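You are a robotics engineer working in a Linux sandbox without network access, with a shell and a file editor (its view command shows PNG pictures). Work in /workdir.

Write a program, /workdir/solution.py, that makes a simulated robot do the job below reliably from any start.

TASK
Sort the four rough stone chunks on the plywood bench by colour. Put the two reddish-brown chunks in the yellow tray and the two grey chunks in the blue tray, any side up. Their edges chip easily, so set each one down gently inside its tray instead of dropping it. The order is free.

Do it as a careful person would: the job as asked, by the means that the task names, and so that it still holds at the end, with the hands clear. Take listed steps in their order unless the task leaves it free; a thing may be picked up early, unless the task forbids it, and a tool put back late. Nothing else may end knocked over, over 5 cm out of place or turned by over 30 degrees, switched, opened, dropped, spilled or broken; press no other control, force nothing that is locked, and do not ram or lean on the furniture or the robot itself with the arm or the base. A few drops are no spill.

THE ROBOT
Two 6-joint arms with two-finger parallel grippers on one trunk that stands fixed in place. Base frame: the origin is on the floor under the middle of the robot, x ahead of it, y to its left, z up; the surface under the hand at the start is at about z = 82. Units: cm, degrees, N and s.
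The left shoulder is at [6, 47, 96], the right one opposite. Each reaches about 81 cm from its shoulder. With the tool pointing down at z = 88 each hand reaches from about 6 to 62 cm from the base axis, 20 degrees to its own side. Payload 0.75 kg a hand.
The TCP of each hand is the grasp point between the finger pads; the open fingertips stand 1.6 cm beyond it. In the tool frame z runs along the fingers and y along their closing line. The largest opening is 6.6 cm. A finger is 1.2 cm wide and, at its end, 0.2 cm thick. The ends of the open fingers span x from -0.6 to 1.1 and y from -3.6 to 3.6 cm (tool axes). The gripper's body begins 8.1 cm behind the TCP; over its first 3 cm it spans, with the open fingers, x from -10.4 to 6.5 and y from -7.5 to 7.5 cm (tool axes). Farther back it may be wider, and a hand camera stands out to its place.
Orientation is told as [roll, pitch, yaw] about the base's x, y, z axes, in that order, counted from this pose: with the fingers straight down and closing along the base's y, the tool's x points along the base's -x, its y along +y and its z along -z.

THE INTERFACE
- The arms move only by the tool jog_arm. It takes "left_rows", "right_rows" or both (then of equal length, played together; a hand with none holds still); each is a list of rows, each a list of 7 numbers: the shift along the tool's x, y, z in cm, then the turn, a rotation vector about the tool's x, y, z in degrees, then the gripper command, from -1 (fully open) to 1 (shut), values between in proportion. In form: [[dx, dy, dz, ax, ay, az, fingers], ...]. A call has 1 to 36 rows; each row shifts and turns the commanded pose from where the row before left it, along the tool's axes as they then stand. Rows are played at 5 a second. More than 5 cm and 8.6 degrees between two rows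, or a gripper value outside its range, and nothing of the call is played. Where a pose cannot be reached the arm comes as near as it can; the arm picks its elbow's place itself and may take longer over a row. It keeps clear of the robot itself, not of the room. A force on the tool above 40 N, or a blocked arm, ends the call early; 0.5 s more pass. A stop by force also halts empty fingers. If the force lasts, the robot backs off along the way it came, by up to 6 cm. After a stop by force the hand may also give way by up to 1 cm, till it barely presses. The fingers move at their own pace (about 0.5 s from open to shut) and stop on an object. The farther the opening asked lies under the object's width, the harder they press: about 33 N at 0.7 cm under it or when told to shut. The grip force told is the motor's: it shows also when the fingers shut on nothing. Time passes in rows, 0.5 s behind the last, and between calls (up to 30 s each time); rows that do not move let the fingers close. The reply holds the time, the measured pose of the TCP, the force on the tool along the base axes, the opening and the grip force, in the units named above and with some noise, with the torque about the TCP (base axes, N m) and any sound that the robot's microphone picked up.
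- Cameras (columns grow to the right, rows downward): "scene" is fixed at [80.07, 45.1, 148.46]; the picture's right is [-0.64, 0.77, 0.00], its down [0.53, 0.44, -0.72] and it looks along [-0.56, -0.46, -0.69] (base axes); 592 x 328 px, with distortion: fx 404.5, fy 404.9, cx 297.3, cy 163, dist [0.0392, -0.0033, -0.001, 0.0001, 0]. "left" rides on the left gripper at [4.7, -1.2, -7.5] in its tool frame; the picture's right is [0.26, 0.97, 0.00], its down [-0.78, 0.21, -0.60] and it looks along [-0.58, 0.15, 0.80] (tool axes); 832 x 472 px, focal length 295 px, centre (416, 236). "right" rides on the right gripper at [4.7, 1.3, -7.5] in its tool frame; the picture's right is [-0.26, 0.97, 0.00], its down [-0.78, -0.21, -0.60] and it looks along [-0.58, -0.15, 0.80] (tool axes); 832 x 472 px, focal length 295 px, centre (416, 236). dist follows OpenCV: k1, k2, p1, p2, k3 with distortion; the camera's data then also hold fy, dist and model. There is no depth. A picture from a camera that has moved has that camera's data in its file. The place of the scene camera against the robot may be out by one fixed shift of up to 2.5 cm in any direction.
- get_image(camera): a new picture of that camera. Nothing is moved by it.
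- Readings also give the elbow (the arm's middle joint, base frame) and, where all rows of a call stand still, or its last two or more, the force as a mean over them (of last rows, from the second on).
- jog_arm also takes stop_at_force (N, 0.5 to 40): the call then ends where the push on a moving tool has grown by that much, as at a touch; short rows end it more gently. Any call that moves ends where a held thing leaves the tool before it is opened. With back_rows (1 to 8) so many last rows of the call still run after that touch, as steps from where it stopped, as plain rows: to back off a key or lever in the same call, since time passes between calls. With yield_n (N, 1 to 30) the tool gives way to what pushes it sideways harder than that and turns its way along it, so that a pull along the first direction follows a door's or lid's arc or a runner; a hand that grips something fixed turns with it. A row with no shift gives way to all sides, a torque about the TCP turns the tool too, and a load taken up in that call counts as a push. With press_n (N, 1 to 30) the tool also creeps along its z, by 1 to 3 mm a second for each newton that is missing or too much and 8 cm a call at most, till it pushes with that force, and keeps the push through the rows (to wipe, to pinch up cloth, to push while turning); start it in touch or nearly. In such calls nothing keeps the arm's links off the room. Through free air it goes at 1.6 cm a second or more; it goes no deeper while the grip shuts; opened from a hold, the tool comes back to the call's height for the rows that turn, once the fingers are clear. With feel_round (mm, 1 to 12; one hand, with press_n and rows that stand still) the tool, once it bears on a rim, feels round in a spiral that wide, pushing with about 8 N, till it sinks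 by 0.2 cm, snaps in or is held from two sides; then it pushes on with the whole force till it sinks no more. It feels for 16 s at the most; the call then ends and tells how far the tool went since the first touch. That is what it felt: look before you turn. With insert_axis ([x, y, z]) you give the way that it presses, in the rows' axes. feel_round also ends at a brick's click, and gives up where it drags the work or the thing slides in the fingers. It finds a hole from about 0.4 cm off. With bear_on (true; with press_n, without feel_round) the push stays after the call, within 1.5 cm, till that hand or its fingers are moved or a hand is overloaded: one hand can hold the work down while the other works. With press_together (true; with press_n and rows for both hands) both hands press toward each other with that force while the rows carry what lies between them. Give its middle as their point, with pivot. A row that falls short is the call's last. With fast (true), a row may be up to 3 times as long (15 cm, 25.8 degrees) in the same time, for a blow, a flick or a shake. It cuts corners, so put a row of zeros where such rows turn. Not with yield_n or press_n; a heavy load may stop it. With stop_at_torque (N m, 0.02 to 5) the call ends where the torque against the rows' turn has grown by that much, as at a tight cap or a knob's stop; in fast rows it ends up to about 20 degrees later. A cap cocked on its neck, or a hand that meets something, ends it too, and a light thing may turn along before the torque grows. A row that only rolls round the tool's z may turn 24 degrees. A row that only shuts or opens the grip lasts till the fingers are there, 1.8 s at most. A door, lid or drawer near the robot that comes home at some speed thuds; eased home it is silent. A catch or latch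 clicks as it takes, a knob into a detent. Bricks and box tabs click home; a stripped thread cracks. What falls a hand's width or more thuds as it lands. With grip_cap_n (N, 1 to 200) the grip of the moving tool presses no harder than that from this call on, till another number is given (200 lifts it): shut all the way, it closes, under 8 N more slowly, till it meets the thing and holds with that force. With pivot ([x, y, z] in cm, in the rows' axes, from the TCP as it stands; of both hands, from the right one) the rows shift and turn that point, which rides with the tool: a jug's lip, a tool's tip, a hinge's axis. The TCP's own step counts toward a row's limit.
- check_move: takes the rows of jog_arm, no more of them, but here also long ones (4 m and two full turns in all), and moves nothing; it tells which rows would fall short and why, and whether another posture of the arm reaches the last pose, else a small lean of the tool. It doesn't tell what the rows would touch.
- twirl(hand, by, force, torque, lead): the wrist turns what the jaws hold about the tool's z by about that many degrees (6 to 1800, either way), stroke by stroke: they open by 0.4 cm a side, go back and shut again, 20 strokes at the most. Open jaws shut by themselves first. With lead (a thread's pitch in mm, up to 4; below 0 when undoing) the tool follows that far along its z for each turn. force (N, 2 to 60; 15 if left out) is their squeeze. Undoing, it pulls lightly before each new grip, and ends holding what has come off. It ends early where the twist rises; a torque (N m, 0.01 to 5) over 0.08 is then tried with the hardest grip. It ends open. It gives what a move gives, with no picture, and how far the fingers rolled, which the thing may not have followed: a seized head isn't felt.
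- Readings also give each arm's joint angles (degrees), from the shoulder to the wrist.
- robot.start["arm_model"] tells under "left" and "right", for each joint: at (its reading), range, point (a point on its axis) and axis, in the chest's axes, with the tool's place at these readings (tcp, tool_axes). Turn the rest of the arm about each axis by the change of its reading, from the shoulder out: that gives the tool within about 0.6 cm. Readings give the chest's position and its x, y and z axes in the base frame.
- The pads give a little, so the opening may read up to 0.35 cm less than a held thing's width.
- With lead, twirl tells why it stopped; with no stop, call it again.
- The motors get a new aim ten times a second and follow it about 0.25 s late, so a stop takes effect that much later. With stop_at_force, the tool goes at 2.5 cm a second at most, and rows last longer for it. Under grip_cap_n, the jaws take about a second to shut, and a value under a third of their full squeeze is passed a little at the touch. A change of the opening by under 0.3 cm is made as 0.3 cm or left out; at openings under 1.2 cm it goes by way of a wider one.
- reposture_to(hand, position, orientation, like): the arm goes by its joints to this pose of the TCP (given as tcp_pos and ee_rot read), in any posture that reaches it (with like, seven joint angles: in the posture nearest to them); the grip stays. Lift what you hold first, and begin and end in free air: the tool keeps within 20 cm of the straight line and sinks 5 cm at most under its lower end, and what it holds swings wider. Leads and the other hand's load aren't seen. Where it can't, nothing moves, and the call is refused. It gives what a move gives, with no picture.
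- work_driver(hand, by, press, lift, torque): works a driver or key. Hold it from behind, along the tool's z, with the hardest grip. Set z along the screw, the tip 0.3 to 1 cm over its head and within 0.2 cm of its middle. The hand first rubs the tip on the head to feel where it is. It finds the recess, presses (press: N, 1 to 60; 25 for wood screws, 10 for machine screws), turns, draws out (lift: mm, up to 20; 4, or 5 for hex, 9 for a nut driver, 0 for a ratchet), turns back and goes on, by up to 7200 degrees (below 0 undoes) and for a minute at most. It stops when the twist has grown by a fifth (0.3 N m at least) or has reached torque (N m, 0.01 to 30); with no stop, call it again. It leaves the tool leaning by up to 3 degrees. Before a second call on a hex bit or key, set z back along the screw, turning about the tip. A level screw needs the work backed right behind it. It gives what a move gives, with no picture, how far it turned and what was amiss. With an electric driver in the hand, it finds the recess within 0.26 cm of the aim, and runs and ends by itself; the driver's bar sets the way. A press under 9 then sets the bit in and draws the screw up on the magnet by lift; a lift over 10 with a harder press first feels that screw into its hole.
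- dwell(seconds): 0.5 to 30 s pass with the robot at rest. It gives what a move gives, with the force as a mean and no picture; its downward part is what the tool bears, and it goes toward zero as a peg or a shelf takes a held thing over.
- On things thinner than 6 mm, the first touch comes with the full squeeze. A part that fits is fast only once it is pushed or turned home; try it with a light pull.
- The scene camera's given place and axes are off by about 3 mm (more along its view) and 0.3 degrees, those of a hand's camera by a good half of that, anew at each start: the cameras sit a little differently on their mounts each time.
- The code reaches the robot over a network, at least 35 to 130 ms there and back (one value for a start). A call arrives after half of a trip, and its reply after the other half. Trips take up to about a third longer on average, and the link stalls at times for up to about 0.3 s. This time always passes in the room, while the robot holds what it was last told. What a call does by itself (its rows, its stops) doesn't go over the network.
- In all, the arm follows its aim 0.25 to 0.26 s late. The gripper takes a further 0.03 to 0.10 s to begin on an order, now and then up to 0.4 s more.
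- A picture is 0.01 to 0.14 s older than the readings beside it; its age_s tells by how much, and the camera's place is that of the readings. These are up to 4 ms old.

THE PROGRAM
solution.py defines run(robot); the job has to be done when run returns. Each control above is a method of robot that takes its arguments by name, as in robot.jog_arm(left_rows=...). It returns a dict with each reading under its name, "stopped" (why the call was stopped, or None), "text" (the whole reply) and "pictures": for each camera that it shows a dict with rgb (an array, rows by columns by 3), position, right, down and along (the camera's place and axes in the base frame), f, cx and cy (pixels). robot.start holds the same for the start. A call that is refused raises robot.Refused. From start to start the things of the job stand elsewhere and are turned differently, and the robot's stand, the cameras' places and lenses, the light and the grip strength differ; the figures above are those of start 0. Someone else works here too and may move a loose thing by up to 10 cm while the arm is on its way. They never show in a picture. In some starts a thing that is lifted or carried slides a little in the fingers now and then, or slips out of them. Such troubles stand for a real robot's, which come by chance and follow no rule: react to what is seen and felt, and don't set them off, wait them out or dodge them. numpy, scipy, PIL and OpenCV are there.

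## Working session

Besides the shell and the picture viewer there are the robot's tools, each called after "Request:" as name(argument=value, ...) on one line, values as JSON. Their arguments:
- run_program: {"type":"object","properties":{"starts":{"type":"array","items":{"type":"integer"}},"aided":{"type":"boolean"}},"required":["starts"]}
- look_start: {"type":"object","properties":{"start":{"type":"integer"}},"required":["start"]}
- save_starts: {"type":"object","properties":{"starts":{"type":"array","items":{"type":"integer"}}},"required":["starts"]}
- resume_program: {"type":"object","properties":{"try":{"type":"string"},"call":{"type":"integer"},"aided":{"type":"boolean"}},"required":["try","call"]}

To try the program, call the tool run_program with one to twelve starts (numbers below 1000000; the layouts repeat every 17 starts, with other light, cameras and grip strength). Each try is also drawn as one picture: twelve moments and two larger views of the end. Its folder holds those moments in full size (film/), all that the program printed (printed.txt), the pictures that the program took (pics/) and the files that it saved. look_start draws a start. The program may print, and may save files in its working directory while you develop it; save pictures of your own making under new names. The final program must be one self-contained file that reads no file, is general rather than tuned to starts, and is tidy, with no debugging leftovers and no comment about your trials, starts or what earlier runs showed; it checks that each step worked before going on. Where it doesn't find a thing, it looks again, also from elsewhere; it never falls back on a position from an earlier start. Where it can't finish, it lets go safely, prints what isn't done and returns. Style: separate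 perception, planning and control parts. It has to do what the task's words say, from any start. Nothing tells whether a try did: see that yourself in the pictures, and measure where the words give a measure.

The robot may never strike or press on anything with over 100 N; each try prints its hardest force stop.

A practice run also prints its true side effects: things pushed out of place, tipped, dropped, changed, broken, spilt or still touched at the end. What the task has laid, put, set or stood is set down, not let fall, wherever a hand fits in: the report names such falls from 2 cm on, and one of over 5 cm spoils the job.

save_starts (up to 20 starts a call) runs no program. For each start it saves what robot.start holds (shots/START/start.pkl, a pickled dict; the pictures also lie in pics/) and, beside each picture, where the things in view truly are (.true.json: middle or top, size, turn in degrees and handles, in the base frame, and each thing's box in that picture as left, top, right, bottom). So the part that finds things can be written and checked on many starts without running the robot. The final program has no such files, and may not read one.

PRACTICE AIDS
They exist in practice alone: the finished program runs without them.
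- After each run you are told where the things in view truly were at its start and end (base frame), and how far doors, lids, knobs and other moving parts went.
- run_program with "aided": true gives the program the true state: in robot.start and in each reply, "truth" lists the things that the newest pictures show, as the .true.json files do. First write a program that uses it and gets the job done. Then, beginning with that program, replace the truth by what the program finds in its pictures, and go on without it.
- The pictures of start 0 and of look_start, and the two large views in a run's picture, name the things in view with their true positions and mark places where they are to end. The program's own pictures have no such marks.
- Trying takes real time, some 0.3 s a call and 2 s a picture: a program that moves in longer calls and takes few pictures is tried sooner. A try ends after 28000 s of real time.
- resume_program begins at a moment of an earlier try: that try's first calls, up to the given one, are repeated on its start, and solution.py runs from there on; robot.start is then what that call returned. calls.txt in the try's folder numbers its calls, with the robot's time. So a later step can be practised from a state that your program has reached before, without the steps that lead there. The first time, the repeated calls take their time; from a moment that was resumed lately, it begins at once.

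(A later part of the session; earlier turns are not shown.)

Request:
run_program(starts=[102,103,104,105,106,107,108,109,110,111,112,113], aided=false)

```text
start 102: the program ran to its end; ended at 259 s after 230 calls; force stops 0; side effects: none; picture: runs/018_start102/film.png
truly, at the start (base frame, cm): rock sample middle [33.5, 15.9, 83.5], turned 84.0 degrees; parts tray middle [35.7, 28.1, 84.0], turned -89.0 degrees; rock sample middle [35.6, 7.5, 83.5], turned -73.0 degrees; parts tray middle [45.8, -8.1, 84.0], turned -92.0 degrees; rock sample middle [48.8, 28.3, 83.5], turned -149.0 degrees; rock sample middle [47.2, 5.9, 83.5], turned 68.0 degrees; blue servo horn middle [55.4, 36.5, 86.3], turned to -40.0 degrees (shut -80.0, open 80.0); servo middle [55.7, 38.0, 83.8], turned -86.0 degrees; red servo horn middle [56.0, 44.6, 86.3], turned to 50.0 degrees (shut -80.0, open 80.0); battery cell middle [55.7, -12.0, 85.2], turned -70.0 degrees; circuit board middle [55.9, 20.0, 82.8], turned -92.0 degrees; circuit board middle [55.9, 0.0, 82.8], turned -89.0 degrees; servo middle [55.7, 46.0, 83.8], turned -96.0 degrees; circuit board middle [55.9, 10.0, 82.8], turned -90.0 degrees; servo tester dial middle [70.0, 29.0, 88.2], turned to 0.0 degrees (shut 0.0, open 120.0); board programmer flash key middle [69.2, -2.5, 86.5], slid to -0.0 (shut 0.0, open 0.3)
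truly, at the end (base frame, cm): rock sample middle [35.8, 31.1, 83.9], turned 88.0 degrees; parts tray middle [35.8, 28.0, 84.0], turned -89.0 degrees; rock sample middle [46.3, -4.0, 83.9], turned -92.0 degrees; parts tray middle [45.9, -7.9, 84.0], turned -92.0 degrees; rock sample middle [35.8, 25.1, 83.9], turned 138.0 degrees; rock sample middle [45.7, -10.4, 83.9], turned 86.0 degrees; blue servo horn middle [55.4, 36.5, 86.3], turned to -40.0 degrees (shut -80.0, open 80.0); red servo horn middle [56.0, 44.6, 86.3], turned to 50.0 degrees (shut -80.0, open 80.0); servo middle [55.7, 46.0, 83.8], turned -96.0 degrees; servo middle [55.7, 38.0, 83.8], turned -86.0 degrees; battery cell middle [55.7, -30.0, 85.2], turned -70.0 degrees; soldering station switch middle [53.8, -59.0, 86.0], turned to -0.0 degrees (shut 0.0, open 24.0); iron lead middle [39.7, -67.1, 82.7]; circuit board middle [55.9, 20.0, 82.8], turned -92.0 degrees; soldering station middle [62.0, -64.0, 87.5], turned -90.0 degrees; encoder test rig zero key middle [73.3, -46.0, 99.5], slid to -0.0 (shut 0.0, open 0.3)
truly, parts that move: blue servo horn turns from -80 (shut) to 80 (open) degrees: -40 at the start, -40 to -40 on the way, -40 at the end; red servo horn turns from -80 (shut) to 80 (open) degrees: 50 at the start, 50 to 50 on the way, 50 at the end; servo tester dial turns from 0 (shut) to 120 (open) degrees: 0 at the start, 0 to 0 on the way, 0 at the end; board programmer flash key slides from 0 (shut) to 3 (open) mm: -0 at the start, -0 to -0 on the way, -0 at the end; cell tester contact arm turns from 0 (shut) to 110 (open) degrees: 110 at the start, 110 to 110 on the way, 110 at the end; cell tester test key slides from 0 (shut) to 3 (open) mm: -0 at the start, -0 to -0 on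 the way, -0 at the end; board programmer firmware dial turns from 0 (shut) to 120 (open) degrees: 0 at the start, 0 to 0 on the way, 0 at the end; board programmer safety lid turns from 0 (shut) to 100 (open) degrees: -0 at the start, -0 to -0 on the way, -0 at the end
Done: 2 of 2 red chunks are known to lie in the yellow tray.
Done: 2 of 2 grey chunks are known to lie in the blue tray.

start 103: the program ran to its end; ended at 210 s after 189 calls; force stops 0; side effects: none; picture: runs/018_start103/film.png
truly, at the start (base frame, cm): rock sample middle [33.1, 11.3, 83.5], turned -109.0 degrees; parts tray middle [40.5, 25.3, 84.0], turned -64.0 degrees; rock sample middle [37.1, 1.4, 83.5], turned 11.0 degrees; parts tray middle [46.0, -22.4, 84.0], turned 154.0 degrees; rock sample middle [45.9, 11.3, 83.5], turned 159.0 degrees; rock sample middle [46.7, -0.5, 83.5], turned 39.0 degrees; battery cell middle [59.0, -18.1, 85.2], turned -70.0 degrees; circuit board middle [59.2, -6.1, 82.8], turned -89.0 degrees; circuit board middle [59.2, 3.9, 82.8], turned -90.0 degrees; board programmer flash key middle [69.2, -12.5, 86.5], slid to -0.0 (shut 0.0, open 0.3); circuit board middle [59.2, 13.9, 82.8], turned -92.0 degrees; blue servo horn middle [58.7, 30.4, 86.3], turned to -40.0 degrees (shut -80.0, open 80.0); board programmer safety lid middle [71.3, -0.2, 87.6], turned to -0.0 degrees (shut 0.0, open 100.0); battery cell middle [59.0, -36.1, 85.2], turned -70.0 degrees; servo middle [59.0, 31.9, 83.8], turned -86.0 degrees; cell tester contact arm middle [72.4, -25.0, 93.5], turned to 110.0 degrees (shut 0.0, open 110.0)
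truly, at the end (base frame, cm): rock sample middle [41.7, 22.5, 83.9], turned 171.0 degrees; parts tray middle [40.0, 25.5, 84.0], turned -62.0 degrees; rock sample middle [49.1, -23.7, 83.9], turned -24.0 degrees; parts tray middle [46.1, -22.4, 84.0], turned 154.0 degrees; rock sample middle [38.8, 28.0, 83.9], turned 112.0 degrees; rock sample middle [43.6, -21.3, 83.9], turned -22.0 degrees; red servo horn middle [59.3, 38.5, 86.3], turned to 50.0 degrees (shut -80.0, open 80.0); servo middle [59.0, 39.9, 83.8], turned -96.0 degrees; battery cell middle [59.0, -36.1, 85.2], turned -70.0 degrees; blue servo horn middle [58.7, 30.4, 86.3], turned to -40.0 degrees (shut -80.0, open 80.0); servo middle [59.0, 31.9, 83.8], turned -86.0 degrees; iron lead middle [39.7, -77.1, 82.7]; battery cell middle [59.0, -18.1, 85.2], turned -70.0 degrees
truly, parts that move: board programmer flash key slides from 0 (shut) to 3 (open) mm: -0 at the start, -0 to -0 on the way, -0 at the end; blue servo horn turns from -80 (shut) to 80 (open) degrees: -40 at the start, -40 to -40 on the way, -40 at the end; board programmer safety lid turns from 0 (shut) to 100 (open) degrees: -0 at the start, -0 to -0 on the way, -0 at the end; cell tester contact arm turns from 0 (shut) to 110 (open) degrees: 110 at the start, 110 to 110 on the way, 110 at the end; red servo horn turns from -80 (shut) to 80 (open) degrees: 50 at the start, 50 to 50 on the way, 50 at the end; cell tester test key slides from 0 (shut) to 3 (open) mm: -0 at the start, -0 to -0 on the way, -0 at the end; board programmer firmware dial turns from 0 (shut) to 120 (open) degrees: 0 at the start, 0 to 0 on the way, 0 at the end; soldering station switch turns from 0 (shut) to 24 (open) degrees: -0 at the start, -0 to -0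 on the way, -0 at the end
Done: 2 of 2 red chunks are known to lie in the yellow tray.
Done: 2 of 2 grey chunks are known to lie in the blue tray.

start 104: the program ran to its end; ended at 212 s after 199 calls; force stops 0; side effects: none; picture: runs/018_start104/film.png
truly, at the start (base frame, cm): rock sample middle [38.9, 11.1, 83.5], turned -128.0 degrees; parts tray middle [43.6, 32.3, 84.0], turned -58.0 degrees; rock sample middle [34.5, -3.0, 83.5], turned 153.0 degrees; parts tray middle [41.6, -23.9, 84.0], turned -19.0 degrees; rock sample middle [48.4, 12.3, 83.5], turned 96.0 degrees; rock sample middle [43.7, 3.7, 83.5], turned 170.0 degrees; battery cell middle [55.0, -17.0, 85.2], turned -70.0 degrees; blue servo horn middle [54.7, 31.5, 86.3], turned to -40.0 degrees (shut -80.0, open 80.0); circuit board middle [55.2, -5.0, 82.8], turned -89.0 degrees; circuit board middle [55.2, 15.0, 82.8], turned -92.0 degrees; servo middle [55.0, 33.0, 83.8], turned -86.0 degrees; circuit board middle [55.2, 5.0, 82.8], turned -90.0 degrees; servo middle [55.0, 41.0, 83.8], turned -96.0 degrees; servo tester dial middle [70.0, 24.0, 88.2], turned to 0.0 degrees (shut 0.0, open 120.0); battery cell middle [55.0, -35.0, 85.2], turned -70.0 degrees; board programmer flash key middle [69.2, -7.5, 86.5], slid to -0.0 (shut 0.0, open 0.3)
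truly, at the end (base frame, cm): rock sample middle [41.7, 34.4, 83.9], turned -92.0 degrees; parts tray middle [43.3, 32.3, 84.0], turned -58.0 degrees; rock sample middle [45.0, -24.9, 83.9], turned 78.0 degrees; parts tray middle [41.7, -24.0, 84.0], turned -19.0 degrees; rock sample middle [45.2, 29.3, 83.9], turned 37.0 degrees; rock sample middle [39.2, -23.2, 83.9], turned 154.0 degrees; red servo horn middle [55.3, 39.6, 86.3], turned to 50.0 degrees (shut -80.0, open 80.0); battery cell middle [55.0, -35.0, 85.2], turned -70.0 degrees; servo middle [55.0, 41.0, 83.8], turned -96.0 degrees; blue servo horn middle [54.7, 31.5, 86.3], turned to -40.0 degrees (shut -80.0, open 80.0); servo middle [55.0, 33.0, 83.8], turned -86.0 degrees; soldering station switch middle [53.8, -64.0, 86.0], turned to -0.0 degrees (shut 0.0, open 24.0); iron lead middle [39.7, -72.1, 82.7]; battery cell middle [55.0, -17.0, 85.2], turned -70.0 degrees; circuit board middle [55.2, 15.0, 82.8], turned -92.0 degrees; encoder test rig zero key middle [73.3, -51.0, 99.5], slid to -0.0 (shut 0.0, open 0.3)
truly, parts that move: blue servo horn turns from -80 (shut) to 80 (open) degrees: -40 at the start, -40 to -40 on the way, -40 at the end; servo tester dial turns from 0 (shut) to 120 (open) degrees: 0 at the start, 0 to 0 on the way, 0 at the end; board programmer flash key slides from 0 (shut) to 3 (open) mm: -0 at the start, -0 to -0 on the way, -0 at the end; cell tester contact arm turns from 0 (shut) to 110 (open) degrees: 110 at the start, 110 to 110 on the way, 110 at the end; cell tester test key slides from 0 (shut) to 3 (open) mm: -0 at the start, -0 to -0 on the way, -0 at the end; soldering station heat dial turns from 0 (shut) to 120 (open) degrees: 0 at the start, 0 to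 0 on the way, 0 at the end; board programmer safety lid turns from 0 (shut) to 100 (open) degrees: -0 at the start, -0 to -0 on the way, -0 at the end; red servo horn turns from -80 (shut) to 80 (open) degrees: 50 at the start, 50 to 50 on the way, 50 at the end
the chunk is no longer where it was
Done: 2 of 2 red chunks are known to lie in the yellow tray.
Done: 2 of 2 grey chunks are known to lie in the blue tray.

start 105: the program ran to its end; ended at 192 s after 192 calls; force stops 0; side effects: none; picture: runs/018_start105/film.png
truly, at the start (base frame, cm): rock sample middle [33.4, 0.2, 83.5], turned -165.0 degrees; parts tray middle [39.5, 24.2, 84.0], turned -6.0 degrees; rock sample middle [34.2, -6.9, 83.5], turned -177.0 degrees; parts tray middle [38.9, -21.7, 84.0], turned 57.0 degrees; rock sample middle [45.6, 7.6, 83.5], turned 28.0 degrees; rock sample middle [42.0, -3.0, 83.5], turned 101.0 degrees; battery cell middle [55.3, -17.0, 85.2], turned -70.0 degrees; circuit board middle [55.5, 15.0, 82.8], turned -92.0 degrees; blue servo horn middle [55.0, 31.5, 86.3], turned to -40.0 degrees (shut -80.0, open 80.0); circuit board middle [55.5, -5.0, 82.8], turned -89.0 degrees; circuit board middle [55.5, 5.0, 82.8], turned -90.0 degrees; servo middle [55.3, 33.0, 83.8], turned -86.0 degrees; battery cell middle [55.3, -35.0, 85.2], turned -70.0 degrees; board programmer flash key middle [69.2, -7.5, 86.5], slid to -0.0 (shut 0.0, open 0.3); cell tester contact arm middle [72.4, -20.0, 93.5], turned to 110.0 degrees (shut 0.0, open 110.0); servo tester dial middle [70.0, 24.0, 88.2], turned to 0.0 degrees (shut 0.0, open 120.0)
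truly, at the end (base frame, cm): rock sample middle [42.8, 23.5, 83.9], turned -177.0 degrees; parts tray middle [39.6, 24.2, 84.0], turned -6.0 degrees; rock sample middle [40.7, -18.5, 83.9], turned 166.0 degrees; parts tray middle [38.9, -21.5, 84.0], turned 57.0 degrees; rock sample middle [36.9, 24.4, 83.9], turned 18.0 degrees; rock sample middle [36.9, -23.8, 83.9], turned 42.0 degrees; red servo horn middle [55.6, 39.6, 86.3], turned to 50.0 degrees (shut -80.0, open 80.0); battery cell middle [55.3, -35.0, 85.2], turned -70.0 degrees; servo middle [55.3, 41.0, 83.8], turned -96.0 degrees; blue servo horn middle [55.0, 31.5, 86.3], turned to -40.0 degrees (shut -80.0, open 80.0); servo middle [55.3, 33.0, 83.8], turned -86.0 degrees; soldering station switch middle [53.8, -64.0, 86.0], turned to -0.0 degrees (shut 0.0, open 24.0); iron lead middle [39.7, -72.1, 82.7]; battery cell middle [55.3, -17.0, 85.2], turned -70.0 degrees; encoder test rig zero key middle [73.3, -51.0, 99.5], slid to -0.0 (shut 0.0, open 0.3); circuit board middle [55.5, 15.0, 82.8], turned -92.0 degrees
truly, parts that move: blue servo horn turns from -80 (shut) to 80 (open) degrees: -40 at the start, -40 to -40 on the way, -40 at the end; board programmer flash key slides from 0 (shut) to 3 (open) mm: -0 at the start, -0 to -0 on the way, -0 at the end; cell tester contact arm turns from 0 (shut) to 110 (open) degrees: 110 at the start, 110 to 110 on the way, 110 at the end; servo tester dial turns from 0 (shut) to 120 (open) degrees: 0 at the start, 0 to 0 on the way, 0 at the end; cell tester test key slides from 0 (shut) to 3 (open) mm: -0 at the start, -0 to -0 on the way, -0 at the end; soldering station switch turns from 0 (shut) to 24 (open) degrees: -0 at the start, -0 to -0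 on the way, -0 at the end; encoder test rig handwheel turns from 0 (shut) to 360 (open) degrees: 0 at the start, 0 to 0 on the way, 0 at the end; red servo horn turns from -80 (shut) to 80 (open) degrees: 50 at the start, 50 to 50 on the way, 50 at the end
Done: 2 of 2 red chunks are known to lie in the yellow tray.
Done: 2 of 2 grey chunks are known to lie in the blue tray.

start 106: the program ran to its end; ended at 201 s after 190 calls; force stops 0; side effects: none; picture: runs/018_start106/film.png
truly, at the start (base frame, cm): rock sample middle [33.3, -1.6, 83.5], turned -101.0 degrees; parts tray middle [46.6, 25.9, 84.0], turned -82.0 degrees; rock sample middle [35.8, -9.4, 83.5], turned 58.0 degrees; parts tray middle [42.8, -24.4, 84.0], turned -120.0 degrees; rock sample middle [40.6, 13.2, 83.5], turned 148.0 degrees; rock sample middle [45.1, -9.7, 83.5], turned -151.0 degrees; circuit board middle [59.2, 8.3, 82.8], turned -92.0 degrees; blue servo horn middle [58.7, 24.8, 86.3], turned to -40.0 degrees (shut -80.0, open 80.0); circuit board middle [59.2, -1.7, 82.8], turned -90.0 degrees; servo middle [59.0, 26.3, 83.8], turned -86.0 degrees; red servo horn middle [59.3, 32.9, 86.3], turned to 50.0 degrees (shut -80.0, open 80.0); servo middle [59.0, 34.3, 83.8], turned -96.0 degrees; circuit board middle [59.2, -11.7, 82.8], turned -89.0 degrees; servo tester dial middle [70.0, 19.0, 88.2], turned to 0.0 degrees (shut 0.0, open 120.0); battery cell middle [59.0, -23.7, 85.2], turned -70.0 degrees; board programmer safety lid middle [71.3, -0.2, 87.6], turned to -0.0 degrees (shut 0.0, open 100.0)
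truly, at the end (base frame, cm): rock sample middle [46.3, 28.9, 83.9], turned -65.0 degrees; parts tray middle [46.6, 25.9, 84.0], turned -82.0 degrees; rock sample middle [41.5, -26.6, 83.9], turned 50.0 degrees; parts tray middle [42.8, -24.4, 84.0], turned -121.0 degrees; rock sample middle [47.2, 22.8, 83.9], turned 123.0 degrees; rock sample middle [44.6, -21.2, 83.9], turned -122.0 degrees; battery cell middle [59.0, -41.7, 85.2], turned -70.0 degrees; red servo horn middle [59.3, 32.9, 86.3], turned to 50.0 degrees (shut -80.0, open 80.0); servo middle [59.0, 34.3, 83.8], turned -96.0 degrees; blue servo horn middle [58.7, 24.8, 86.3], turned to -40.0 degrees (shut -80.0, open 80.0); battery cell middle [59.0, -23.7, 85.2], turned -70.0 degrees; servo middle [59.0, 26.3, 83.8], turned -86.0 degrees; soldering station switch middle [53.8, -69.0, 86.0], turned to -0.0 degrees (shut 0.0, open 24.0); iron lead middle [39.7, -77.1, 82.7]
truly, parts that move: blue servo horn turns from -80 (shut) to 80 (open) degrees: -40 at the start, -40 to -40 on the way, -40 at the end; red servo horn turns from -80 (shut) to 80 (open) degrees: 50 at the start, 50 to 50 on the way, 50 at the end; servo tester dial turns from 0 (shut) to 120 (open) degrees: 0 at the start, 0 to 0 on the way, 0 at the end; board programmer safety lid turns from 0 (shut) to 100 (open) degrees: -0 at the start, -0 to -0 on the way, -0 at the end; soldering station switch turns from 0 (shut) to 24 (open) degrees: -0 at the start, -0 to -0 on the way, -0 at the end; cell tester contact arm turns from 0 (shut) to 110 (open) degrees: 110 at the start, 110 to 110 on the way, 110 at the end; cell tester test key slides from 0 (shut) to 3 (open) mm: -0 at the start, -0 to -0 on the way, -0 at the end; board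 programmer flash key slides from 0 (shut) to 3 (open) mm: -0 at the start, -0 to -0 on the way, -0 at the end
Done: 2 of 2 red chunks are known to lie in the yellow tray.
Done: 2 of 2 grey chunks are known to lie in the blue tray.

start 107: the program ran to its end; ended at 268 s after 239 calls; force stops 0; side effects: none; picture: runs/018_start107/film.png
truly, at the start (base frame, cm): rock sample middle [43.6, -6.2, 83.5], turned -114.0 degrees; parts tray middle [39.8, 17.1, 84.0], turned 153.0 degrees; rock sample middle [39.8, -16.8, 83.5], turned -168.0 degrees; parts tray middle [43.4, -39.2, 84.0], turned -171.0 degrees; rock sample middle [52.3, -6.5, 83.5], turned 12.0 degrees; rock sample middle [48.1, -18.0, 83.5], turned 92.0 degrees; battery cell middle [59.0, -31.6, 85.2], turned -70.0 degrees; blue servo horn middle [58.7, 16.9, 86.3], turned to -40.0 degrees (shut -80.0, open 80.0); circuit board middle [59.2, -19.6, 82.8], turned -89.0 degrees; circuit board middle [59.2, 0.4, 82.8], turned -92.0 degrees; servo middle [59.0, 18.4, 83.8], turned -86.0 degrees; red servo horn middle [59.3, 25.0, 86.3], turned to 50.0 degrees (shut -80.0, open 80.0); circuit board middle [59.2, -9.6, 82.8], turned -90.0 degrees; servo middle [59.0, 26.4, 83.8], turned -96.0 degrees; battery cell middle [59.0, -49.6, 85.2], turned -70.0 degrees
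truly, at the end (base frame, cm): rock sample middle [38.3, 17.9, 83.9], turned -148.0 degrees; parts tray middle [39.8, 17.1, 84.0], turned 154.0 degrees; rock sample middle [41.5, -39.4, 83.9], turned 174.0 degrees; parts tray middle [43.4, -39.2, 84.0], turned -171.0 degrees; rock sample middle [42.9, 15.6, 83.9], turned 15.0 degrees; rock sample middle [46.7, -38.1, 83.9], turned 92.0 degrees; iron lead middle [39.7, -67.1, 82.7]; soldering station switch middle [53.8, -59.0, 86.0], turned to -0.0 degrees (shut 0.0, open 24.0); battery cell middle [59.0, -49.6, 85.2], turned -70.0 degrees; battery cell middle [59.0, -31.6, 85.2], turned -70.0 degrees; red servo horn middle [59.3, 25.0, 86.3], turned to 50.0 degrees (shut -80.0, open 80.0); servo middle [59.0, 26.4, 83.8], turned -96.0 degrees; soldering station middle [62.0, -64.0, 87.5], turned -90.0 degrees; blue servo horn middle [58.7, 16.9, 86.3], turned to -40.0 degrees (shut -80.0, open 80.0); servo middle [59.0, 18.4, 83.8], turned -86.0 degrees; circuit board middle [59.2, -19.6, 82.8], turned -89.0 degrees
truly, parts that move: blue servo horn turns from -80 (shut) to 80 (open) degrees: -40 at the start, -40 to -40 on the way, -40 at the end; red servo horn turns from -80 (shut) to 80 (open) degrees: 50 at the start, 50 to 50 on the way, 50 at the end; soldering station switch turns from 0 (shut) to 24 (open) degrees: -0 at the start, -0 to -0 on the way, -0 at the end; encoder test rig zero key slides from 0 (shut) to 3 (open) mm: -0 at the start, -0 to -0 on the way, -0 at the end; encoder test rig handwheel turns from 0 (shut) to 360 (open) degrees: 0 at the start, 0 to 0 on the way, 0 at the end; cell tester test key slides from 0 (shut) to 3 (open) mm: -0 at the start, -0 to -0 on the way, -0 at the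 end; servo tester dial turns from 0 (shut) to 120 (open) degrees: 0 at the start, 0 to 0 on the way, 0 at the end; board programmer safety lid turns from 0 (shut) to 100 (open) degrees: -0 at the start, -0 to -0 on the way, -0 at the end
the chunk is no longer where it was
Done: 2 of 2 red chunks are known to lie in the yellow tray.
Done: 2 of 2 grey chunks are known to lie in the blue tray.

start 108: the program ran to its end; ended at 261 s after 236 calls; force stops 0; side effects: none; picture: runs/018_start108/film.png
truly, at the start (base frame, cm): rock sample middle [42.8, 12.2, 83.5], turned -97.0 degrees; parts tray middle [45.2, 30.1, 84.0], turned 67.0 degrees; rock sample middle [41.2, 2.1, 83.5], turned -97.0 degrees; parts tray middle [43.9, -14.3, 84.0], turned 33.0 degrees; rock sample middle [50.2, 13.1, 83.5], turned -166.0 degrees; rock sample middle [55.6, 6.2, 83.5], turned 160.0 degrees; battery cell middle [64.0, -12.9, 85.2], turned -70.0 degrees; circuit board middle [64.2, -0.9, 82.8], turned -89.0 degrees; circuit board middle [64.2, 19.1, 82.8], turned -92.0 degrees; blue servo horn middle [63.7, 35.6, 86.3], turned to -40.0 degrees (shut -80.0, open 80.0); circuit board middle [64.2, 9.1, 82.8], turned -90.0 degrees; servo middle [64.0, 37.1, 83.8], turned -86.0 degrees; battery cell middle [64.0, -30.9, 85.2], turned -70.0 degrees; red servo horn middle [64.3, 43.7, 86.3], turned to 50.0 degrees (shut -80.0, open 80.0); board programmer flash key middle [74.2, -7.5, 86.5], slid to -0.0 (shut 0.0, open 0.3); servo middle [64.0, 45.1, 83.8], turned -96.0 degrees
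truly, at the end (base frame, cm): rock sample middle [44.2, 27.3, 83.9], turned -140.0 degrees; parts tray middle [45.2, 30.1, 84.0], turned 68.0 degrees; rock sample middle [46.7, -12.2, 83.9], turned -150.0 degrees; parts tray middle [43.9, -14.3, 84.0], turned 33.0 degrees; rock sample middle [46.7, 32.6, 83.9], turned -71.0 degrees; rock sample middle [41.7, -15.9, 83.9], turned 44.0 degrees; iron lead middle [44.7, -72.1, 82.7]; soldering station switch middle [58.8, -64.0, 86.0], turned to -0.0 degrees (shut 0.0, open 24.0); servo middle [64.0, 45.1, 83.8], turned -96.0 degrees; servo middle [64.0, 37.1, 83.8], turned -86.0 degrees; battery cell middle [64.0, -30.9, 85.2], turned -70.0 degrees
truly, parts that move: blue servo horn turns from -80 (shut) to 80 (open) degrees: -40 at the start, -40 to -40 on the way, -40 at the end; red servo horn turns from -80 (shut) to 80 (open) degrees: 50 at the start, 50 to 50 on the way, 50 at the end; board programmer flash key slides from 0 (shut) to 3 (open) mm: -0 at the start, -0 to -0 on the way, -0 at the end; cell tester contact arm turns from 0 (shut) to 110 (open) degrees: 110 at the start, 110 to 110 on the way, 110 at the end; cell tester test key slides from 0 (shut) to 3 (open) mm: -0 at the start, -0 to -0 on the way, -0 at the end; servo tester dial turns from 0 (shut) to 120 (open) degrees: 0 at the start, 0 to 0 on the way, 0 at the end; board programmer safety lid turns from 0 (shut) to 100 (open) degrees: -0 at the start, -0 to -0 on the way, -0 at the end; board programmer firmware dial turns from 0 (shut) to 120 (open) degrees: 0 at the start, 0 to 0 on the way, 0 at the end
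Done: 2 of 2 red chunks are known to lie in the yellow tray.
Done: 2 of 2 grey chunks are known to lie in the blue tray.

start 109: the program ran to its end; ended at 209 s after 192 calls; force stops 0; side effects: none; picture: runs/018_start109/film.png
truly, at the start (base frame, cm): rock sample middle [42.5, 15.6, 83.5], turned 33.0 degrees; parts tray middle [39.6, 29.8, 84.0], turned 122.0 degrees; rock sample middle [34.8, 3.6, 83.5], turned -140.0 degrees; parts tray middle [39.2, -24.6, 84.0], turned 5.0 degrees; rock sample middle [34.0, 11.9, 83.5], turned -132.0 degrees; rock sample middle [47.0, -6.6, 83.5], turned -136.0 degrees; blue servo horn middle [54.9, 26.5, 86.3], turned to -40.0 degrees (shut -80.0, open 80.0); battery cell middle [55.2, -22.0, 85.2], turned -70.0 degrees; servo middle [55.2, 28.0, 83.8], turned -86.0 degrees; red servo horn middle [55.5, 34.6, 86.3], turned to 50.0 degrees (shut -80.0, open 80.0); circuit board middle [55.4, -10.0, 82.8], turned -89.0 degrees; servo middle [55.2, 36.0, 83.8], turned -96.0 degrees; circuit board middle [55.4, 0.0, 82.8], turned -90.0 degrees; circuit board middle [55.4, 10.0, 82.8], turned -92.0 degrees; battery cell middle [55.2, -40.0, 85.2], turned -70.0 degrees; servo tester dial middle [70.0, 19.0, 88.2], turned to 0.0 degrees (shut 0.0, open 120.0)
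truly, at the end (base frame, cm): rock sample middle [38.6, 31.3, 83.9], turned 48.0 degrees; parts tray middle [39.7, 29.7, 84.0], turned 122.0 degrees; rock sample middle [36.1, -24.2, 83.9], turned 177.0 degrees; parts tray middle [39.1, -24.6, 84.0], turned 6.0 degrees; rock sample middle [41.9, 27.1, 83.9], turned 131.0 degrees; rock sample middle [42.5, -23.9, 83.9], turned -126.0 degrees; battery cell middle [55.2, -40.0, 85.2], turned -70.0 degrees; servo middle [55.2, 36.0, 83.8], turned -96.0 degrees; blue servo horn middle [54.9, 26.5, 86.3], turned to -40.0 degrees (shut -80.0, open 80.0); servo middle [55.2, 28.0, 83.8], turned -86.0 degrees; battery cell middle [55.2, -22.0, 85.2], turned -70.0 degrees; iron lead middle [39.7, -77.1, 82.7]
truly, parts that move: blue servo horn turns from -80 (shut) to 80 (open) degrees: -40 at the start, -40 to -40 on the way, -40 at the end; red servo horn turns from -80 (shut) to 80 (open) degrees: 50 at the start, 50 to 50 on the way, 50 at the end; servo tester dial turns from 0 (shut) to 120 (open) degrees: 0 at the start, 0 to 0 on the way, 0 at the end; board programmer flash key slides from 0 (shut) to 3 (open) mm: -0 at the start, -0 to -0 on the way, -0 at the end; cell tester test key slides from 0 (shut) to 3 (open) mm: -0 at the start, -0 to -0 on the way, -0 at the end; cell tester contact arm turns from 0 (shut) to 110 (open) degrees: 110 at the start, 110 to 110 on the way, 110 at the end; board programmer safety lid turns from 0 (shut) to 100 (open) degrees: -0 at the start, -0 to -0 on the way, -0 at the end; board programmer firmware dial turns from 0 (shut) to 120 (open) degrees: 0 at the start, 0 to 0 on the way, 0 at the end
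Done: 2 of 2 red chunks are known to lie in the yellow tray.
Done: 2 of 2 grey chunks are known to lie in the blue tray.

start 110: the program ran to its end; ended at 214 s after 210 calls; force stops 0; side effects: none; picture: runs/018_start110/film.png
truly, at the start (base frame, cm): rock sample middle [36.1, 6.1, 83.5], turned 128.0 degrees; parts tray middle [38.3, 22.5, 84.0], turned -42.0 degrees; rock sample middle [35.4, -2.5, 83.5], turned -107.0 degrees; parts tray middle [40.0, -22.5, 84.0], turned 90.0 degrees; rock sample middle [44.4, 3.7, 83.5], turned -172.0 degrees; rock sample middle [46.6, -3.7, 83.5], turned 38.0 degrees; battery cell middle [54.1, -22.0, 85.2], turned -70.0 degrees; circuit board middle [54.3, -10.0, 82.8], turned -89.0 degrees; blue servo horn middle [53.8, 26.5, 86.3], turned to -40.0 degrees (shut -80.0, open 80.0); circuit board middle [54.3, 0.0, 82.8], turned -90.0 degrees; servo middle [54.1, 28.0, 83.8], turned -86.0 degrees; circuit board middle [54.3, 10.0, 82.8], turned -92.0 degrees; red servo horn middle [54.4, 34.6, 86.3], turned to 50.0 degrees (shut -80.0, open 80.0); servo middle [54.1, 36.0, 83.8], turned -96.0 degrees; board programmer flash key middle [69.2, -12.5, 86.5], slid to -0.0 (shut 0.0, open 0.3); cell tester contact arm middle [72.4, -25.0, 93.5], turned to 110.0 degrees (shut 0.0, open 110.0)
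truly, at the end (base frame, cm): rock sample middle [40.9, 20.0, 83.9], turned 131.0 degrees; parts tray middle [38.5, 22.4, 84.0], turned -42.0 degrees; rock sample middle [39.7, -18.5, 83.9], turned -97.0 degrees; parts tray middle [40.1, -22.5, 84.0], turned 90.0 degrees; rock sample middle [36.1, 24.5, 83.9], turned 146.0 degrees; rock sample middle [39.8, -25.2, 83.9], turned 79.0 degrees; battery cell middle [54.1, -40.0, 85.2], turned -70.0 degrees; red servo horn middle [54.4, 34.6, 86.3], turned to 50.0 degrees (shut -80.0, open 80.0); servo middle [54.1, 36.0, 83.8], turned -96.0 degrees; blue servo horn middle [53.8, 26.5, 86.3], turned to -40.0 degrees (shut -80.0, open 80.0); servo middle [54.1, 28.0, 83.8], turned -86.0 degrees; battery cell middle [54.1, -22.0, 85.2], turned -70.0 degrees; iron lead middle [39.7, -77.1, 82.7]
truly, parts that move: blue servo horn turns from -80 (shut) to 80 (open) degrees: -40 at the start, -40 to -40 on the way, -40 at the end; red servo horn turns from -80 (shut) to 80 (open) degrees: 50 at the start, 50 to 50 on the way, 50 at the end; board programmer flash key slides from 0 (shut) to 3 (open) mm: -0 at the start, -0 to -0 on the way, -0 at the end; cell tester contact arm turns from 0 (shut) to 110 (open) degrees: 110 at the start, 110 to 110 on the way, 110 at the end; cell tester test key slides from 0 (shut) to 3 (open) mm: -0 at the start, -0 to -0 on the way, -0 at the end; board programmer firmware dial turns from 0 (shut) to 120 (open) degrees: 0 at the start, 0 to 0 on the way, 0 at the end; board programmer safety lid turns from 0 (shut) to 100 (open) degrees: -0 at the start, -0 to -0 on the way, -0 at the end; servo tester dial turns from 0 (shut) to 120 (open) degrees: 0 at the start, 0 to 0 on the way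, 0 at the end
the chunk slipped out of the fingers
Done: 2 of 2 red chunks are known to lie in the yellow tray.
Done: 2 of 2 grey chunks are known to lie in the blue tray.

start 111: the program ran to its end; ended at 225 s after 202 calls; force stops 0; side effects: none; picture: runs/018_start111/film.png
truly, at the start (base frame, cm): rock sample middle [35.2, 8.6, 83.5], turned 22.0 degrees; parts tray middle [37.4, 33.4, 84.0], turned 69.0 degrees; rock sample middle [37.0, 0.8, 83.5], turned -56.0 degrees; parts tray middle [44.3, -18.3, 84.0], turned 80.0 degrees; rock sample middle [46.6, 12.4, 83.5], turned 14.0 degrees; rock sample middle [48.1, 2.3, 83.5], turned -85.0 degrees; circuit board middle [55.6, -5.0, 82.8], turned -89.0 degrees; blue servo horn middle [55.1, 31.5, 86.3], turned to -40.0 degrees (shut -80.0, open 80.0); battery cell middle [55.4, -17.0, 85.2], turned -70.0 degrees; circuit board middle [55.6, 5.0, 82.8], turned -90.0 degrees; servo middle [55.4, 33.0, 83.8], turned -86.0 degrees; red servo horn middle [55.7, 39.6, 86.3], turned to 50.0 degrees (shut -80.0, open 80.0); servo middle [55.4, 41.0, 83.8], turned -96.0 degrees; circuit board middle [55.6, 15.0, 82.8], turned -92.0 degrees; board programmer flash key middle [69.2, -7.5, 86.5], slid to -0.0 (shut 0.0, open 0.3); servo tester dial middle [70.0, 24.0, 88.2], turned to 0.0 degrees (shut 0.0, open 120.0)
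truly, at the end (base frame, cm): rock sample middle [38.2, 36.3, 83.9], turned -120.0 degrees; parts tray middle [36.7, 33.7, 84.0], turned 69.0 degrees; rock sample middle [44.9, -14.0, 83.9], turned -111.0 degrees; parts tray middle [44.3, -18.3, 84.0], turned 80.0 degrees; rock sample middle [35.6, 30.7, 83.9], turned -98.0 degrees; rock sample middle [43.6, -19.3, 83.9], turned -1.0 degrees; red servo horn middle [55.7, 39.6, 86.3], turned to 50.0 degrees (shut -80.0, open 80.0); battery cell middle [55.4, -35.0, 85.2], turned -70.0 degrees; servo middle [55.4, 41.0, 83.8], turned -96.0 degrees; blue servo horn middle [55.1, 31.5, 86.3], turned to -40.0 degrees (shut -80.0, open 80.0); servo middle [55.4, 33.0, 83.8], turned -86.0 degrees; soldering station switch middle [53.8, -64.0, 86.0], turned to -0.0 degrees (shut 0.0, open 24.0); iron lead middle [39.7, -72.1, 82.7]; battery cell middle [55.4, -17.0, 85.2], turned -70.0 degrees; circuit board middle [55.6, 15.0, 82.8], turned -92.0 degrees; encoder test rig zero key middle [73.3, -51.0, 99.5], slid to -0.0 (shut 0.0, open 0.3)
truly, parts that move: blue servo horn turns from -80 (shut) to 80 (open) degrees: -40 at the start, -40 to -40 on the way, -40 at the end; red servo horn turns from -80 (shut) to 80 (open) degrees: 50 at the start, 50 to 50 on the way, 50 at the end; board programmer flash key slides from 0 (shut) to 3 (open) mm: -0 at the start, -0 to -0 on the way, -0 at the end; servo tester dial turns from 0 (shut) to 120 (open) degrees: 0 at the start, 0 to 0 on the way, 0 at the end; cell tester contact arm turns from 0 (shut) to 110 (open) degrees: 110 at the start, 110 to 110 on the way, 110 at the end; cell tester test key slides from 0 (shut) to 3 (open) mm: -0 at the start, -0 to -0 on the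 way, -0 at the end; board programmer safety lid turns from 0 (shut) to 100 (open) degrees: -0 at the start, -0 to -0 on the way, -0 at the end; board programmer firmware dial turns from 0 (shut) to 120 (open) degrees: 0 at the start, 0 to 0 on the way, 0 at the end
the chunk is no longer where it was
Done: 2 of 2 red chunks are known to lie in the yellow tray.
Done: 2 of 2 grey chunks are known to lie in the blue tray.

start 112: the program ran to its end; ended at 251 s after 236 calls; force stops 0; side effects: none; picture: runs/018_start112/film.png
truly, at the start (base frame, cm): rock sample middle [44.8, 9.2, 83.5], turned -80.0 degrees; parts tray middle [46.5, 36.5, 84.0], turned -139.0 degrees; rock sample middle [37.8, -4.9, 83.5], turned -93.0 degrees; parts tray middle [50.9, -18.6, 84.0], turned 3.0 degrees; rock sample middle [54.1, 14.1, 83.5], turned 0.0 degrees; rock sample middle [56.4, 8.0, 83.5], turned -2.0 degrees; blue servo horn middle [63.7, 35.3, 86.3], turned to -40.0 degrees (shut -80.0, open 80.0); servo middle [64.0, 36.8, 83.8], turned -86.0 degrees; red servo horn middle [64.3, 43.4, 86.3], turned to 50.0 degrees (shut -80.0, open 80.0); battery cell middle [64.0, -13.2, 85.2], turned -70.0 degrees; circuit board middle [64.2, 18.8, 82.8], turned -92.0 degrees; servo middle [64.0, 44.8, 83.8], turned -96.0 degrees; circuit board middle [64.2, -1.2, 82.8], turned -89.0 degrees; circuit board middle [64.2, 8.8, 82.8], turned -90.0 degrees; servo tester dial middle [75.0, 24.0, 88.2], turned to 0.0 degrees (shut 0.0, open 120.0); battery cell middle [64.0, -31.2, 85.2], turned -70.0 degrees
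truly, at the end (base frame, cm): rock sample middle [44.0, 34.2, 83.9], turned 90.0 degrees; parts tray middle [46.5, 36.5, 84.0], turned -139.0 degrees; rock sample middle [54.9, -17.9, 83.9], turned -149.0 degrees; parts tray middle [50.9, -18.6, 84.0], turned 3.0 degrees; rock sample middle [48.8, 37.9, 83.9], turned 60.0 degrees; rock sample middle [48.9, -18.6, 83.9], turned -7.0 degrees; red servo horn middle [64.3, 43.4, 86.3], turned to 50.0 degrees (shut -80.0, open 80.0); blue servo horn middle [63.7, 35.3, 86.3], turned to -40.0 degrees (shut -80.0, open 80.0); servo middle [64.0, 44.8, 83.8], turned -96.0 degrees; servo middle [64.0, 36.8, 83.8], turned -86.0 degrees; iron lead middle [44.7, -72.1, 82.7]; battery cell middle [64.0, -31.2, 85.2], turned -70.0 degrees; soldering station switch middle [58.8, -64.0, 86.0], turned to -0.0 degrees (shut 0.0, open 24.0)
truly, parts that move: blue servo horn turns from -80 (shut) to 80 (open) degrees: -40 at the start, -40 to -40 on the way, -40 at the end; red servo horn turns from -80 (shut) to 80 (open) degrees: 50 at the start, 50 to 50 on the way, 50 at the end; servo tester dial turns from 0 (shut) to 120 (open) degrees: 0 at the start, 0 to 0 on the way, 0 at the end; board programmer flash key slides from 0 (shut) to 3 (open) mm: -0 at the start, -0 to -0 on the way, -0 at the end; cell tester contact arm turns from 0 (shut) to 110 (open) degrees: 110 at the start, 110 to 110 on the way, 110 at the end; cell tester test key slides from 0 (shut) to 3 (open) mm: -0 at the start, -0 to -0 on the way, -0 at the end; board programmer firmware dial turns from 0 (shut) to 120 (open) degrees: 0 at the start, 0 to 0 on the way, 0 at the end; board programmer safety lid turns from 0 (shut) to 100 (open) degrees: -0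 at the start, -0 to -0 on the way, -0 at the end
the chunk is no longer where it was
Done: 2 of 2 red chunks are known to lie in the yellow tray.
Done: 2 of 2 grey chunks are known to lie in the blue tray.

start 113: the program ran to its end; ended at 217 s after 186 calls; force stops 0; side effects: none; picture: runs/018_start113/film.png
truly, at the start (base frame, cm): rock sample middle [33.8, 4.0, 83.5], turned 2.0 degrees; parts tray middle [37.9, 18.3, 84.0], turned 65.0 degrees; rock sample middle [37.8, -2.8, 83.5], turned -159.0 degrees; parts tray middle [44.6, -27.3, 84.0], turned 91.0 degrees; rock sample middle [46.6, 3.8, 83.5], turned -140.0 degrees; rock sample middle [45.6, -6.6, 83.5], turned -76.0 degrees; circuit board middle [55.1, 10.0, 82.8], turned -92.0 degrees; blue servo horn middle [54.6, 26.5, 86.3], turned to -40.0 degrees (shut -80.0, open 80.0); circuit board middle [55.1, 0.0, 82.8], turned -90.0 degrees; servo middle [54.9, 28.0, 83.8], turned -86.0 degrees; battery cell middle [54.9, -22.0, 85.2], turned -70.0 degrees; circuit board middle [55.1, -10.0, 82.8], turned -89.0 degrees; servo tester dial middle [70.0, 19.0, 88.2], turned to 0.0 degrees (shut 0.0, open 120.0); battery cell middle [54.9, -40.0, 85.2], turned -70.0 degrees; board programmer safety lid middle [71.3, -0.2, 87.6], turned to -0.0 degrees (shut 0.0, open 100.0)
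truly, at the end (base frame, cm): rock sample middle [36.4, 14.6, 83.9], turned 32.0 degrees; parts tray middle [38.0, 18.2, 84.0], turned 65.0 degrees; rock sample middle [44.3, -23.3, 83.9], turned -79.0 degrees; parts tray middle [44.7, -27.3, 84.0], turned 91.0 degrees; rock sample middle [39.0, 20.3, 83.9], turned 93.0 degrees; rock sample middle [44.5, -29.9, 83.9], turned -104.0 degrees; battery cell middle [54.9, -40.0, 85.2], turned -70.0 degrees; battery cell middle [54.9, -22.0, 85.2], turned -70.0 degrees; soldering station switch middle [53.8, -69.0, 86.0], turned to -0.0 degrees (shut 0.0, open 24.0); iron lead middle [39.7, -77.1, 82.7]
truly, parts that move: blue servo horn turns from -80 (shut) to 80 (open) degrees: -40 at the start, -40 to -40 on the way, -40 at the end; servo tester dial turns from 0 (shut) to 120 (open) degrees: 0 at the start, 0 to 0 on the way, 0 at the end; board programmer safety lid turns from 0 (shut) to 100 (open) degrees: -0 at the start, -0 to -0 on the way, -0 at the end; soldering station switch turns from 0 (shut) to 24 (open) degrees: -0 at the start, -0 to -0 on the way, -0 at the end; cell tester test key slides from 0 (shut) to 3 (open) mm: -0 at the start, -0 to -0 on the way, -0 at the end; cell tester contact arm turns from 0 (shut) to 110 (open) degrees: 110 at the start, 110 to 110 on the way, 110 at the end; board programmer flash key slides from 0 (shut) to 3 (open) mm: -0 at the start, -0 to -0 on the way, -0 at the end; encoder test rig handwheel turns from 0 (shut) to 360 (open) degrees: 0 at the start, 0 to 0 on the way, 0 at the end
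Done: 2 of 2 red chunks are known to lie in the yellow tray.
Done: 2 of 2 grey chunks are known to lie in the blue tray.
```

```bash
cd /workdir && cmp solution.py final_v1.py && wc -l solution.py && ls runs | tail -20
```

```text
1223 solution.py
013_start32
014_start38
014_start43
014_start45
014_start51
015_start38
016_start38
017_start38
018_start102
018_start103
018_start104
018_start105
018_start106
018_start107
018_start108
018_start109
018_start110
018_start111
018_start112
018_start113
```

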